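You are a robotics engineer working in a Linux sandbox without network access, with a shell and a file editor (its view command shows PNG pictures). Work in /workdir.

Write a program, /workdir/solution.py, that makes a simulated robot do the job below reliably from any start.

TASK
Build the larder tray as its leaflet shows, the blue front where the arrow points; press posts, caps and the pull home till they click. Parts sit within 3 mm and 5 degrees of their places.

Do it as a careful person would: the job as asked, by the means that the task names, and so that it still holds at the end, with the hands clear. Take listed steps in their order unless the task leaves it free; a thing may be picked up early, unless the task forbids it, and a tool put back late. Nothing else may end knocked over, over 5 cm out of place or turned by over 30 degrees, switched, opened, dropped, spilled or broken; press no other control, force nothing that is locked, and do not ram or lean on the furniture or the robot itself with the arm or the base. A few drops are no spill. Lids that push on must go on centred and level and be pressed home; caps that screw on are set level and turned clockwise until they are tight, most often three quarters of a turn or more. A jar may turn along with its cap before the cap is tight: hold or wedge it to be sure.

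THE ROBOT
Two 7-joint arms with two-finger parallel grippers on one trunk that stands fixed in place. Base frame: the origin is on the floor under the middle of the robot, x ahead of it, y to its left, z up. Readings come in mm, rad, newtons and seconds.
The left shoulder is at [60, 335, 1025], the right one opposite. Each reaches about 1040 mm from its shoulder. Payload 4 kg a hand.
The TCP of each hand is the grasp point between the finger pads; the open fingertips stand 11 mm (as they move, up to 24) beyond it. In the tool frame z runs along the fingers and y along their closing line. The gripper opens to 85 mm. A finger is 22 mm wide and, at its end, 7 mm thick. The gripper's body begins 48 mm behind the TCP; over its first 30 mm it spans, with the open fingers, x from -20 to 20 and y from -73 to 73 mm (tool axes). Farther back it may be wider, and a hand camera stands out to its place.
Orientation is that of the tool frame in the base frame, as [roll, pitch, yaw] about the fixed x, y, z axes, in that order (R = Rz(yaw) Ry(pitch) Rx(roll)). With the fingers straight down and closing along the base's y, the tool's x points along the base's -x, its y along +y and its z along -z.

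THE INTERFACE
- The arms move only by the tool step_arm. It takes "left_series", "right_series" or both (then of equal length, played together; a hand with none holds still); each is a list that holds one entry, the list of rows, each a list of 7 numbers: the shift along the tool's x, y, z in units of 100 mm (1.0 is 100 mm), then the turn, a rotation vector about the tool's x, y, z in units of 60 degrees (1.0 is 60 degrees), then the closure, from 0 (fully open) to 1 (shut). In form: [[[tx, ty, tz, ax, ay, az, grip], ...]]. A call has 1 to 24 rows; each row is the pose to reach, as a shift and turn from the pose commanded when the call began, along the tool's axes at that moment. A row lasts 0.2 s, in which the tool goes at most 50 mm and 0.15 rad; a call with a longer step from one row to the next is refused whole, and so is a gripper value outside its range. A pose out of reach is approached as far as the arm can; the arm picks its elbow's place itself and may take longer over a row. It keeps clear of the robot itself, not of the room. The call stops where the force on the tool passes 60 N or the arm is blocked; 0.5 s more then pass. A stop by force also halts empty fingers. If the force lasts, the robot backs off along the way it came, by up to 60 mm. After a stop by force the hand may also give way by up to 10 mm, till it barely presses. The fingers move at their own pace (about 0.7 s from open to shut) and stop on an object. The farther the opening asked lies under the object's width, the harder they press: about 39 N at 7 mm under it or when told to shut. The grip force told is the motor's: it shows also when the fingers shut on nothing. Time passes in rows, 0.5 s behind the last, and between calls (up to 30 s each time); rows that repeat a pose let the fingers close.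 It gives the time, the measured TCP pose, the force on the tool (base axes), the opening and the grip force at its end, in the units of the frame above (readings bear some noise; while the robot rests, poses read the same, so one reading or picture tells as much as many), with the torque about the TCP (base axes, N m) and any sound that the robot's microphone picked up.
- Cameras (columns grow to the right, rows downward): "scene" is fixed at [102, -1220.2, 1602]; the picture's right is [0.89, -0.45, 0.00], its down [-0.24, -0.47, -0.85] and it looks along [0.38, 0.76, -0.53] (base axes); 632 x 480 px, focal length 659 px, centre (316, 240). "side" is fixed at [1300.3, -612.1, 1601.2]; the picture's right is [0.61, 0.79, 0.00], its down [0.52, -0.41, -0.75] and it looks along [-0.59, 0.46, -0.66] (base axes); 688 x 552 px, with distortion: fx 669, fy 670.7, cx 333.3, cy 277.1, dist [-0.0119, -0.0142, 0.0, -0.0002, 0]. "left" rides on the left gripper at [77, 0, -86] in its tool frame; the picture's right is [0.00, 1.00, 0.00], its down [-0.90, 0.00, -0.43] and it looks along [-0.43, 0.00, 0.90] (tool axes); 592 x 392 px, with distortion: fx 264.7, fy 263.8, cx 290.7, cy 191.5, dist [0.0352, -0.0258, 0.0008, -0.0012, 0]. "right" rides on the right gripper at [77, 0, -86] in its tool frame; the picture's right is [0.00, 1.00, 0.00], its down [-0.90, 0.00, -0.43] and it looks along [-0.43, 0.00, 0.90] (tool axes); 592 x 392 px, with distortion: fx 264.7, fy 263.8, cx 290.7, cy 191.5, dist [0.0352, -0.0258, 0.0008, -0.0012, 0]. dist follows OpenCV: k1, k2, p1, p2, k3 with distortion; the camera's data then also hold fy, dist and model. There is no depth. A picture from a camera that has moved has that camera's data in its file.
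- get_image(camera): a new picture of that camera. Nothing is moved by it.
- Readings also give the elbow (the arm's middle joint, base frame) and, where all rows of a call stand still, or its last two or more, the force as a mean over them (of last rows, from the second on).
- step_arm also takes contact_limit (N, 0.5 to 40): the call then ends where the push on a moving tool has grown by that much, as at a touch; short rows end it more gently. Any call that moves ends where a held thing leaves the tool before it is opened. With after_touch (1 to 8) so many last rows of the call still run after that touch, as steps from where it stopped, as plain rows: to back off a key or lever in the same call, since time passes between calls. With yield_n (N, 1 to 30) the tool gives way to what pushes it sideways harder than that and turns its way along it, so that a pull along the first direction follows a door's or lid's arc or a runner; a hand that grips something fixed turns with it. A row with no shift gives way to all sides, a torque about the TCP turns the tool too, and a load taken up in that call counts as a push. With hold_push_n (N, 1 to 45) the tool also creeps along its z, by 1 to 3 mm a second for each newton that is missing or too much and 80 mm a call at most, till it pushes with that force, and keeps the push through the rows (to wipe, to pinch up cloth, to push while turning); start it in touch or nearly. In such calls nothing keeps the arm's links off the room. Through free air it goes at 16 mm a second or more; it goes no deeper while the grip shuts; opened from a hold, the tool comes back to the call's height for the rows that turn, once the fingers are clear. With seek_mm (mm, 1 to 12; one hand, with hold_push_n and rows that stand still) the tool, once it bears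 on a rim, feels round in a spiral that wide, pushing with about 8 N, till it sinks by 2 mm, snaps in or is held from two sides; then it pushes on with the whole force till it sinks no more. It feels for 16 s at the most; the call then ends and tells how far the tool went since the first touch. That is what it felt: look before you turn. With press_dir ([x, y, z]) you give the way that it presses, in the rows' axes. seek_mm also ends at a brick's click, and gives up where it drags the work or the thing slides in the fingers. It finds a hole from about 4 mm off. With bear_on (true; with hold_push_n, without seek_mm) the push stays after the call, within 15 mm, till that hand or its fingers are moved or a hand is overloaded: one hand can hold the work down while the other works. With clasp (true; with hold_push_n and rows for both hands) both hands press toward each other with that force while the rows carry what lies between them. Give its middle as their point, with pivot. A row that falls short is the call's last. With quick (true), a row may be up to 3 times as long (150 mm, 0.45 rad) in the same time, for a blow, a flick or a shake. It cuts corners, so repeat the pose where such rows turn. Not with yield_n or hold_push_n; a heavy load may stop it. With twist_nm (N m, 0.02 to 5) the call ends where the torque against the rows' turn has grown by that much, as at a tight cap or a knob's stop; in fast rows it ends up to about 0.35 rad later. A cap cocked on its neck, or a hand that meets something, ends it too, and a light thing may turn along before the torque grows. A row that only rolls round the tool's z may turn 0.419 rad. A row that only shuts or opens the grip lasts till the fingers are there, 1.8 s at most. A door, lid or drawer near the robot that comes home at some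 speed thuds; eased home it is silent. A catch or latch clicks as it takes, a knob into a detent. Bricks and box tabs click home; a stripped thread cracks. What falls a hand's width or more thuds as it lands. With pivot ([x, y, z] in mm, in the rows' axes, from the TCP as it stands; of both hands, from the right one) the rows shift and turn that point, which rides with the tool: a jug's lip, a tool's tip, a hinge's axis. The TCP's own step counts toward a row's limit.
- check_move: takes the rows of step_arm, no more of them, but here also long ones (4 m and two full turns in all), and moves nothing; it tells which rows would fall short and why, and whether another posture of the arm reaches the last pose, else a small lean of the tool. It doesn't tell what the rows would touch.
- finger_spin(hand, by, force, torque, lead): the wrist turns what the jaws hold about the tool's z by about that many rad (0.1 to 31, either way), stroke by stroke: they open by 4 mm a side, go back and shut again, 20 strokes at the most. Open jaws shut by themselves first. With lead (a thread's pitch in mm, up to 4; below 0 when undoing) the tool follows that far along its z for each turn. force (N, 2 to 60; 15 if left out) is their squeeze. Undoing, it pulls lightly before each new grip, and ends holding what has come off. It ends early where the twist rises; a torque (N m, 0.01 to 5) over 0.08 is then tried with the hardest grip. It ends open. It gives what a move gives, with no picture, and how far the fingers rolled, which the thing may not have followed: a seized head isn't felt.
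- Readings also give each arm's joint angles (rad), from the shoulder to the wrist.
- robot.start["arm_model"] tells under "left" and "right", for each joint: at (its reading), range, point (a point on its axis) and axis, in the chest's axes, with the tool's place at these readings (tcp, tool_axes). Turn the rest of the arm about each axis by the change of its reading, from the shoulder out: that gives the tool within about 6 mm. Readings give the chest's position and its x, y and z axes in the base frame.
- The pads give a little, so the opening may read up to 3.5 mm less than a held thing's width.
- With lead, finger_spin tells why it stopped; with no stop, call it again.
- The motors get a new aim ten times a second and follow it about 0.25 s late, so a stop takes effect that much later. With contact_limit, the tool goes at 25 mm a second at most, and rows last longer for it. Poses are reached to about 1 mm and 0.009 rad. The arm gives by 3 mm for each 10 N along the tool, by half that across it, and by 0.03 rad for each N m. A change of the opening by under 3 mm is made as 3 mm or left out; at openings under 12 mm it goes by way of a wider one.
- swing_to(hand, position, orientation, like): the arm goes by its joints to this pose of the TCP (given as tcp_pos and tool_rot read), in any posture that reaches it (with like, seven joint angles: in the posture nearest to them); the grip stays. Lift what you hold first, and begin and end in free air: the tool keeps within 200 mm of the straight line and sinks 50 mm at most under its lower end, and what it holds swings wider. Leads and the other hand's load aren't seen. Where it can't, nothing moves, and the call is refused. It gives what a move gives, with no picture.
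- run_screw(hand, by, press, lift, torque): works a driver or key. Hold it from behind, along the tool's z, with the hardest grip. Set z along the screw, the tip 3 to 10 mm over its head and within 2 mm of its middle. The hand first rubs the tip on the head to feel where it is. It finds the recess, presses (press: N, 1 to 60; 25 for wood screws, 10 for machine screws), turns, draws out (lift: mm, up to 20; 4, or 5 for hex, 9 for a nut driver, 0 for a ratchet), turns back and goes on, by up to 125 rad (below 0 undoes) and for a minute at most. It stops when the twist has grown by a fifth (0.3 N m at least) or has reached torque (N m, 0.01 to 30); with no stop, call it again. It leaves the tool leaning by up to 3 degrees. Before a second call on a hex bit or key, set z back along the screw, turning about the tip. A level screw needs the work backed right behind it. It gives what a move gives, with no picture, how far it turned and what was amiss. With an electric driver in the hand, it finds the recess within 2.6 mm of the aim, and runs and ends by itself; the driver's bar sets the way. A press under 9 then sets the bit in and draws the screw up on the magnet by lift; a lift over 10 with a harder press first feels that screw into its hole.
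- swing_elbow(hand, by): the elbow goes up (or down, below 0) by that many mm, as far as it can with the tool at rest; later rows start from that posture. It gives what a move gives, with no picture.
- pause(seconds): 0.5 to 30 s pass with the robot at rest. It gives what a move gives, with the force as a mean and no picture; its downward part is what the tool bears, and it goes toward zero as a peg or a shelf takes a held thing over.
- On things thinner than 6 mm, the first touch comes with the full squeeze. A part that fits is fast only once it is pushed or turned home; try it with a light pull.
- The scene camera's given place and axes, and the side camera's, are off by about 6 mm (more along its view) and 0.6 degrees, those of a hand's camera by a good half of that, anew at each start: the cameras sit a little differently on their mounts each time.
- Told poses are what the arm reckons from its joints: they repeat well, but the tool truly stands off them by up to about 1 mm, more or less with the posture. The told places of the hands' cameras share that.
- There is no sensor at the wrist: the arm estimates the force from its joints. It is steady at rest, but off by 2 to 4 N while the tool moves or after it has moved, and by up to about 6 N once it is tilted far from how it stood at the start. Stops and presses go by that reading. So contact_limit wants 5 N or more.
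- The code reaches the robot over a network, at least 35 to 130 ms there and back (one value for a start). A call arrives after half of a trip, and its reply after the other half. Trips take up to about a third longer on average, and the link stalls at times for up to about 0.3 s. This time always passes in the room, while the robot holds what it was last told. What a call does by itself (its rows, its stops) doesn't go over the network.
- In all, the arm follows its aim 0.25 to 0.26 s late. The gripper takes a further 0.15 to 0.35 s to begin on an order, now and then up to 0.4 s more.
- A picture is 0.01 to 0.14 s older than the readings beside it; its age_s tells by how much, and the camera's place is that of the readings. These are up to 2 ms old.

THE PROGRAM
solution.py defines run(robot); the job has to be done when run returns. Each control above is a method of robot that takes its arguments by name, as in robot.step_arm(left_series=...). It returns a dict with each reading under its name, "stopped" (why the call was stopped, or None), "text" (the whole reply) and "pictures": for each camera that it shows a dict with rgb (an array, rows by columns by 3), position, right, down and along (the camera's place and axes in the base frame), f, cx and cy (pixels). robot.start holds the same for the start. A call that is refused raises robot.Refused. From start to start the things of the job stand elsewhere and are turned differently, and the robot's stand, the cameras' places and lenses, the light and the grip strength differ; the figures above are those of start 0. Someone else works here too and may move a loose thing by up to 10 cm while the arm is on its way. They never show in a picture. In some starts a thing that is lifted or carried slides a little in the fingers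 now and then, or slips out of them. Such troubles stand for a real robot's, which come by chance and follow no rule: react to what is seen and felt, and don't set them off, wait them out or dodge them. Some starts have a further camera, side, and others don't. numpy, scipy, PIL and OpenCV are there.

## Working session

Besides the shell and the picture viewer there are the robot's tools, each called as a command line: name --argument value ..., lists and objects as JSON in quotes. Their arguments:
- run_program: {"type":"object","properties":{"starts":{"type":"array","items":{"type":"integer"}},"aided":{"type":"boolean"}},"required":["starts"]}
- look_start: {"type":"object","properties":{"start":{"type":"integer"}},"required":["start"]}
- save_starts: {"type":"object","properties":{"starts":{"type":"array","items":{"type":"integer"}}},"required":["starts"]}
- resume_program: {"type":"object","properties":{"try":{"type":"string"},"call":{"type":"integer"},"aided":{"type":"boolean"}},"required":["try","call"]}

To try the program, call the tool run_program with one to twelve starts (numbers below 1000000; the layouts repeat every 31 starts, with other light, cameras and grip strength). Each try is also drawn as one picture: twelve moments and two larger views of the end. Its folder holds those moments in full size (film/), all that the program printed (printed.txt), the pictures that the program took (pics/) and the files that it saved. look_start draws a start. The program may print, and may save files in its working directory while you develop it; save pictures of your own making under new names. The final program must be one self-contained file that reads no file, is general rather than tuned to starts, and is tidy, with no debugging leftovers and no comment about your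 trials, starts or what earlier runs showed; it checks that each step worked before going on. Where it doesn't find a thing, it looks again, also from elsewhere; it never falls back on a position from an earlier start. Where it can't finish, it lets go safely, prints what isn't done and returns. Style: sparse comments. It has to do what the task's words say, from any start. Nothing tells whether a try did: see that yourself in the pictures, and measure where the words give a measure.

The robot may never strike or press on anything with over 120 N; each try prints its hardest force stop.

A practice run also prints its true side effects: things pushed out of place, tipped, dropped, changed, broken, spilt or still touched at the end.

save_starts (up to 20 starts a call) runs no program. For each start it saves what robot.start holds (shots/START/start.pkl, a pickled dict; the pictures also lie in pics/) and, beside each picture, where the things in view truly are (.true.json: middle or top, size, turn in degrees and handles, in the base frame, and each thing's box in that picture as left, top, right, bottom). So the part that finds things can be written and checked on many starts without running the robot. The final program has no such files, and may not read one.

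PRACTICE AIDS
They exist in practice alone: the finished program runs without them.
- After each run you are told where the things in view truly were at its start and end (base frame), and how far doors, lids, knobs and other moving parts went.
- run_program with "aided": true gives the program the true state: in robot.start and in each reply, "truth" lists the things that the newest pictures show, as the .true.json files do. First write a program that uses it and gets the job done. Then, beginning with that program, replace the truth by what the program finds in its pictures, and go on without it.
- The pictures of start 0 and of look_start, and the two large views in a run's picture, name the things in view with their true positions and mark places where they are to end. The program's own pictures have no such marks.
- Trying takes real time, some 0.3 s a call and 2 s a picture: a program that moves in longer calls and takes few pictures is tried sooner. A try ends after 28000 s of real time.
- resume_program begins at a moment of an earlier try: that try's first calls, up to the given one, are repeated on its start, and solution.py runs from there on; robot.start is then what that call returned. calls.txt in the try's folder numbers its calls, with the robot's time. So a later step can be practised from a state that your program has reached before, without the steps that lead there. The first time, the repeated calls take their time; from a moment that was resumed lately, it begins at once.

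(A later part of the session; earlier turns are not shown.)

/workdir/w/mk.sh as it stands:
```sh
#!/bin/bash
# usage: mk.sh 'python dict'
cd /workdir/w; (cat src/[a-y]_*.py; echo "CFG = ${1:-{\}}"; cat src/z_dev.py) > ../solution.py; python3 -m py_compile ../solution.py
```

```bash
cd /workdir; cat w/src/z_dev.py
```

```text
# ======================= dev harness =======================
import pickle, os, time, json, traceback
np.set_printoptions(precision=2, suppress=True, linewidth=200)
LOG = open('log.txt', 'w')
def log(*a): print(*a, file=LOG, flush=True)
def say(*a): log(*a); print(*a, flush=True)
class Spy:
    def __init__(s, robot):
        s.r, s.start, s.Refused, s.n, s.truth, s.t = robot, robot.start, robot.Refused, 0, robot.start.get('truth'), robot.start['t']
        s.log = open('moves.txt', 'w'); s.busy = 0
    def __getattr__(s, name):
        f = getattr(s.r, name)
        def call(**kw):
            t0 = time.time(); r = f(**kw); s.busy += time.time() - t0; s.n += 1; s.truth = r.get('truth', s.truth); s.t = r.get('t', s.t)
            ex = ' | '.join(l for l in r['text'].split('\n') if not l.startswith(('left_', 'right_', 'chest', 't:', 'head pan')) and 'joints allow' not in l and l.strip()) if name != 'get_image' else ''
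            if name == 'check_move':
                if 'every row' not in r['text']: log(f'   [{s.n}] check: {r["text"][:300]}')
                return r
            for h in ('left', 'right'):
                if h + '_series' in kw or kw.get('hand') == h:
                    print(s.n, s.t, name, h[0], len(kw.get(h + '_series', [[]])[0]), 'p', r[h + '_tcp_pos'], 'f', r[h + '_ft_force'], 'w', r[h + '_opening'], r[h + '_finger_force'], 'q', np.array(r[h + '_joint angles']), 'e', np.round(r[h + '_elbow']).astype(int), ex[:300], file=s.log, flush=True)
            if ex and 'stops so far' not in ex[:14]: (log if ex == 'heard: snap' else say)(f'   [{s.n}] {ex[:200]}')
            return r
        return call
def true_of(part):
    if not SPY.truth or part.pose is None: return ''
    c = part.centre; t = min(SPY.truth, key=lambda t: norm(c - t['centre']))
    return f"true{np.array(t['centre']) - c} yaw {t['yaw']} tilt {t.get('tilt')}" if norm(c - t['centre']) < 25 else ''
NPIC = [0]
_adjust = adjust
LAST = {}; SH = []
def adjust(*a, **k):
    r = _adjust(*a, **k); LAST.update(r); SH.append(round(list(r.values())[-1], 2)); return r
def dump(job, views, things, tag):
    ims = []
    for v in views:
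        im = cv2.resize(v.image.astype(np.uint8), None, fx=2, fy=2, interpolation=cv2.INTER_CUBIC)
        for th in things:
            if th.pose is None: continue
            P, _ = v.visible(th, job.solids(th))
            if len(P):
                for u in v.project(apply(th.pose, P)): cv2.circle(im, (int(round(u[0] * 2 + .5)), int(round(u[1] * 2 + .5))), 1, (255, 0, 0) if th is things[0] else (0, 255, 0), -1)
        ims.append(im)
    cv2.imwrite(f'v{SPY.n:04d}_{tag}.jpg'.replace(' ', ''), (np.hstack(ims) if len(ims) < 3 else cv2.resize(np.vstack([np.hstack((ims + [ims[0] * 0] * 2)[i:i + 3]) for i in range(0, len(ims), 3)]), None, fx=.6, fy=.6, interpolation=cv2.INTER_AREA))[..., ::-1], [cv2.IMWRITE_JPEG_QUALITY, 85])
def snapshot(job):
    return {'things': [(t.pose, t.seat, t.done) for t in [job.base, job.fixtures, *job.parts]],
            'arms': [(a.eye, a.aim, a.closure, job.parts.index(a.load) if a.load else None, a.hold) for a in job.arms], 'grips': [a.grip and (a.grip.cost, a.grip.pose, a.grip.patch, a.grip.roll, a.grip.width, a.grip.opening) for a in job.arms], 'handled': job.handled and job.parts.index(job.handled)}
def restore(job, S):
    for t, v in zip([job.base, job.fixtures, *job.parts], S['things']): t.pose, t.done = v[0], v[2]
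    for t, v in zip(job.parts, S['things'][2:]): t.seat = v[1]
    if CFG.get('relay'): job.lay_out(job.board[Z, 3])
    for a, v in zip(job.arms, S['arms']):
        a.eye, a.aim, a.closure, k, a.hold = v; a.load = None if k is None else job.parts[k]
    for a, g in zip(job.arms, S.get('grips', [None] * 2)): a.grip = g and Grip(*g)
_look = Job.look
def look(self, arm):
    v = _look(self, arm)
    pickle.dump({'pic': v.lens, 'arm': arm.name, 'hands': v.hands, 'tool': arm.pose, 'state': snapshot(self), 'truth': SPY.truth}, open(f'p{SPY.n:04d}.pkl', 'wb'))
    return v
Job.look = look
_lay = Job.lay_out
def lay_out(self, height):
    if self.handled: say(f'  tray moved[{SPY.n}]', between(self.board, self.base.pose) / spread(1, 1, 1, 1, 1, 1))
    _lay(self, height)
Job.lay_out = lay_out
_fit = Job.fit
def fit(self, views, part, *a, **k):
    before = part.pose; ok = _fit(self, views, part, *a, **k)
    seat = min((self.base.pose @ g for _, g in self.seats(part)), key=lambda s: apart(s, part.pose)[1]); U = spread(1, 1, 1, 1, 1, 1)
    e = between(seat, part.pose) / U
    m = between(before, part.pose) / U
    (say if norm(m[:3]) > 4.5 or norm(m[3:]) > 3 or LAST.get(part, 0) < 0.6 else log)(f'  fit[{SPY.n}] t={SPY.t:.0f} {part.name} q={LAST.get(part, 0):.2f}/{LAST.get(self.base, 0):.2f} moved{between(before, part.pose) / U}', f'seat{e}' if norm(e[:2]) < 30 else '', true_of(part))
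    dump(self, views, [part, *self.tray()[0]], part.name)
    return ok
Job.fit = fit
def planner(name):
    f = getattr(Job, name)
    def plan(self, part, *a):
        t = time.time(); P = f(self, part, *a); out = say if name == 'rescue' else log
        if P:
            g = P.grip; tool = part.pose @ g.approach
            out(f'  {name} {part.name}: {P.arm.name} cost {P.cost:.0f}/{g.cost:.0f} w {g.width:.0f}/{g.opening:.0f} roll {g.roll:.0f} dir {tool[:3, 2]} patch {(g.patch[:3, 3] - part.kind.middle).round()} strain {np.array(P.arm.strain(tool)).round()} drag {P.drag} ({time.time() - t:.0f}s)')
        else: out(f'  {name} {part.name}: none')
        return P
    setattr(Job, name, plan)
planner('plan'); planner('rescue')
_settle = Job.settle
def settle(self, views, part):
    rough = part.pose; SH.clear(); ok = _settle(self, views, part); B = inv(self.base.pose); U = spread(1, 1, 1, 1, 1, 1)
    r = sum(c.rate((part.pose @ at(*part.kind.middle))[None], .5) for c in CL[-len(views):]).ravel()
    say(f'  settle[{SPY.n}] {part.name} {ok:.2f} shares {np.array(SH[2::2])} odds {r[0] / r[2]:.2f} at {apply(B, part.centre).round()} up {part.pose[Z, :3]} gap {gap(part.solids, self.solids(part)):.1f} moved {norm(part.centre - apply(rough, part.kind.middle)):.0f} {true_of(part)}')
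    dump(self, views, [part], 'settle'); pickle.dump((self.parts.index(part), part.pose, ok), open(f'f{SPY.n:04d}.pkl', 'wb'))
    return ok
Job.settle = settle
CL = []
_guess = guess_part
def guess_part(clues, *a):
    CL[:] = clues; pose = _guess(clues, *a); r = sum(c.rate((pose @ at(*clues[0].kind.middle))[None], .5) for c in clues).ravel()
    log(f'  guess[{SPY.n}] {apply(inv(a[0]) @ pose, clues[0].kind.middle).round()} {r.round()}'); return pose
_hand_over = Job.hand_over
def hand_over(self, giver, goals):
    keep(self, 'hand-over'); taker, goal = _hand_over(self, giver, goals); g = taker.grip
    say(f'  handed[{SPY.n}] to {taker.name} w {g.width:.0f} cost {g.cost:.0f} goal {goal is not None}'); return taker, goal
Job.hand_over = hand_over
_place = Job.place
def place(self, arm, goal, gates):
    part = arm.load; drops = CFG.get('drop', {}).get(part.name)
    if drops and len(gates) == len(part.kind.gates) and norm(goal[:2, 3] - part.seat[:2, 3]) < 1:
        share = drops.pop(0); end = over_seat(arm, part.kind, self.base.pose @ goal, arm.hold, gates[0] + HOVER)
        if part.kind in (CAP, PULL) and share > 0:
            way = []; self.try_travel = lambda a, g: way.append(g); self.skirt(arm, end); del self.try_travel
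            start = arm.aim; poses = []
            for g in way + [end]: poses += self.route(arm, g) or []; arm.aim = poses[-1]
            arm.aim = start
        else: poses = self.route(arm, end)
        n = max(1, round(abs(share) * len(poses)))
        if n > 1: arm.move(*poses[:n - 1], speed=48, rest=0)
        arm.closure = float(np.clip(1 - (arm.opening + 25) / 85, 0, 1)); arm.load = None
        rows = poses[n - 1:n + 2]; arm.move(*rows, speed=48, rest=2); part.pose = arm.pose @ arm.hold
        raise Setback(f'{part.name} dropped on purpose at {n}/{len(poses)}')
    _place(self, arm, goal, gates)
Job.place = place
_locate = Job.locate_cap
def locate_cap(self, spot):
    n = SPY.n; pose = _locate(self, spot); B = inv(self.base.pose); q = [v for k, v in LAST.items() if k.name == 'cap'][-1:]
    (say if pose is None else log)(f'  cap[{n}-{SPY.n}] spot {apply(B, spot).round()} q {np.array(q)}', None if pose is None else f'{apply(B @ pose, [0, 0, 6])} up {pose[:3, 2]} {true_of(Thing("c", CAP, pose=pose))}')
    return pose
Job.locate_cap = locate_cap
def keep(job, tag):
    pickle.dump(snapshot(job), open(f's{SPY.n:04d}.pkl', 'wb')); log(f'== {tag} call {SPY.n} t={SPY.t} real={time.time() - T0:.0f} robot={SPY.busy:.0f}')
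_mount = Job.mount
class Halt(BaseException): pass
def mount(self, part):
    if part.done or part.name in CFG.get('skip', []): part.done = part.done or None; return
    if CFG.pop('recover', 0): self.handled = part; raise Setback('resumed after a setback')
    keep(self, part.name)
    if part.name == CFG.get('stop'): raise Halt
    _mount(self, part)
Job.mount = mount
_recover = Job.recover
def recover(self):
    keep(self, 'setback')
    if CFG.get('halt') and not any(w in WHY[0] for w in ('purpose', 'resumed', 'slipped', 'drawn clear')):
        CFG['halt'] -= 1
        if not CFG['halt']: raise Halt
    _recover(self)
Job.recover = recover
WHY = ['']
def _init(self, *a):
    Exception.__init__(self, *a); WHY[0] = a[0]; log('  setback at call', SPY.n); log(*a, ' < '.join(f.name for f in traceback.extract_stack()[-2:-9:-1]))
Setback.__init__ = _init
_build = Job.build
def build(self):
    try: _build(self)
    except Setback: raise
    except Exception: say(traceback.format_exc()[-900:]); raise
Job.build = build
_calibrate = Job.calibrate
def calibrate(job):
    if SPY.start['t'] > 0:
        restore(job, pickle.load(open(CFG['state'], 'rb'))); SPY.n = CFG.get('n') or int(CFG['state'][-8:-4])
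        P = pickle.load(open('/workdir/shots/0/start.pkl', 'rb'))['pictures']
        for a in job.arms: job.last_view[a] = View(a, P[a.name], None)
        Job.sort_panels = Job.clear_caps = lambda s: None
    else:
        _calibrate(job); log(job.base.pose[:3, 3], heading(job.base.pose), [a.eye[:3] for a in job.arms])
Job.calibrate = calibrate
_run = run
def run(robot):
    global SPY, T0
    T0 = time.time(); SPY = Spy(robot)
    try: _run(SPY)
    except Halt: say('halted')
    say('end', SPY.n, round(time.time() - T0))
```

```bash
cd /workdir; cp solution.py w/final_v1_copy.py; cmp solution.py w/final_v1.py; w/mk.sh '{"halt":6}'
```

```text
(no output)
```

run_program --starts '[2018]' --aided true

```text
start 2018: the program ran to its end; ended at 1260 s after 917 calls; force stops 0; side effects: none; picture: runs/042_start2018/film.png
truly, at the start (base frame, mm): side pane middle [695.0, 490.0, 785.0], turned 0.0 degrees; gallery rail middle [695.0, 335.0, 770.0], turned 0.0 degrees; side pane middle [695.0, 440.0, 785.0], turned 0.0 degrees; gallery rail middle [695.0, 287.0, 770.0], turned 0.0 degrees; front panel middle [763.0, -348.0, 803.0], turned -90.0 degrees; back panel middle [763.0, -296.0, 803.0], turned -90.0 degrees; long divider middle [695.0, 388.0, 781.0], turned 0.0 degrees; cross divider middle [763.0, -244.0, 781.0], turned -90.0 degrees; cross divider middle [763.0, -192.0, 781.0], turned -90.0 degrees; corner post middle [625.0, -171.0, 811.0], turned -90.0 degrees; post cap middle [533.0, -217.0, 758.0], turned -100.0 degrees; corner post middle [625.0, -227.0, 811.0], turned -90.0 degrees; post cap middle [582.0, -234.0, 758.0], turned -158.0 degrees; corner post middle [625.0, -283.0, 811.0], turned -90.0 degrees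; post cap middle [578.0, -16.0, 758.0], turned -101.0 degrees; corner post middle [625.0, -339.0, 811.0], turned -90.0 degrees
truly, at the end (base frame, mm): side pane middle [625.0, 70.0, 797.0], turned -90.0 degrees; gallery rail middle [805.0, 71.0, 854.0], turned -90.0 degrees; side pane middle [805.0, 70.0, 797.0], turned -90.0 degrees; gallery rail middle [625.0, 70.0, 854.0], turned -90.0 degrees; front panel middle [714.0, 221.0, 815.0], turned -90.0 degrees; back panel middle [716.0, -79.0, 815.0], turned -90.0 degrees; long divider middle [715.0, 70.0, 788.0], turned -90.0 degrees; cross divider middle [716.0, 121.0, 788.0], turned -90.0 degrees; cross divider middle [715.0, 21.0, 788.0], turned -90.0 degrees; corner post middle [805.0, 220.0, 814.0], turned 0.0 degrees; post cap middle [805.0, 220.0, 870.0], turned -90.0 degrees; corner post middle [805.0, -80.0, 814.0], turned 0.0 degrees; post cap middle [625.0, 226.0, 874.0], turned -178.0 degrees; corner post middle [625.0, 220.0, 814.0], turned -89.0 degrees; post cap middle [805.0, -80.0, 870.0], turned -90.0 degrees; corner post middle [625.0, -80.0, 814.0], turned -90.0 degrees
Setback: swing_to was refused: it found no way there; nothing moved
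   [820] heard: pop
  fit[889] t=1222 pull q=0.81/0.19 moved[ 0.61 -0.48 -0.16  0.01  4.49  0.03] seat[ 0.67 -1.87 27.28  0.3   4.52 -0.2 ] 
The tray is built.
end 916 1326
```

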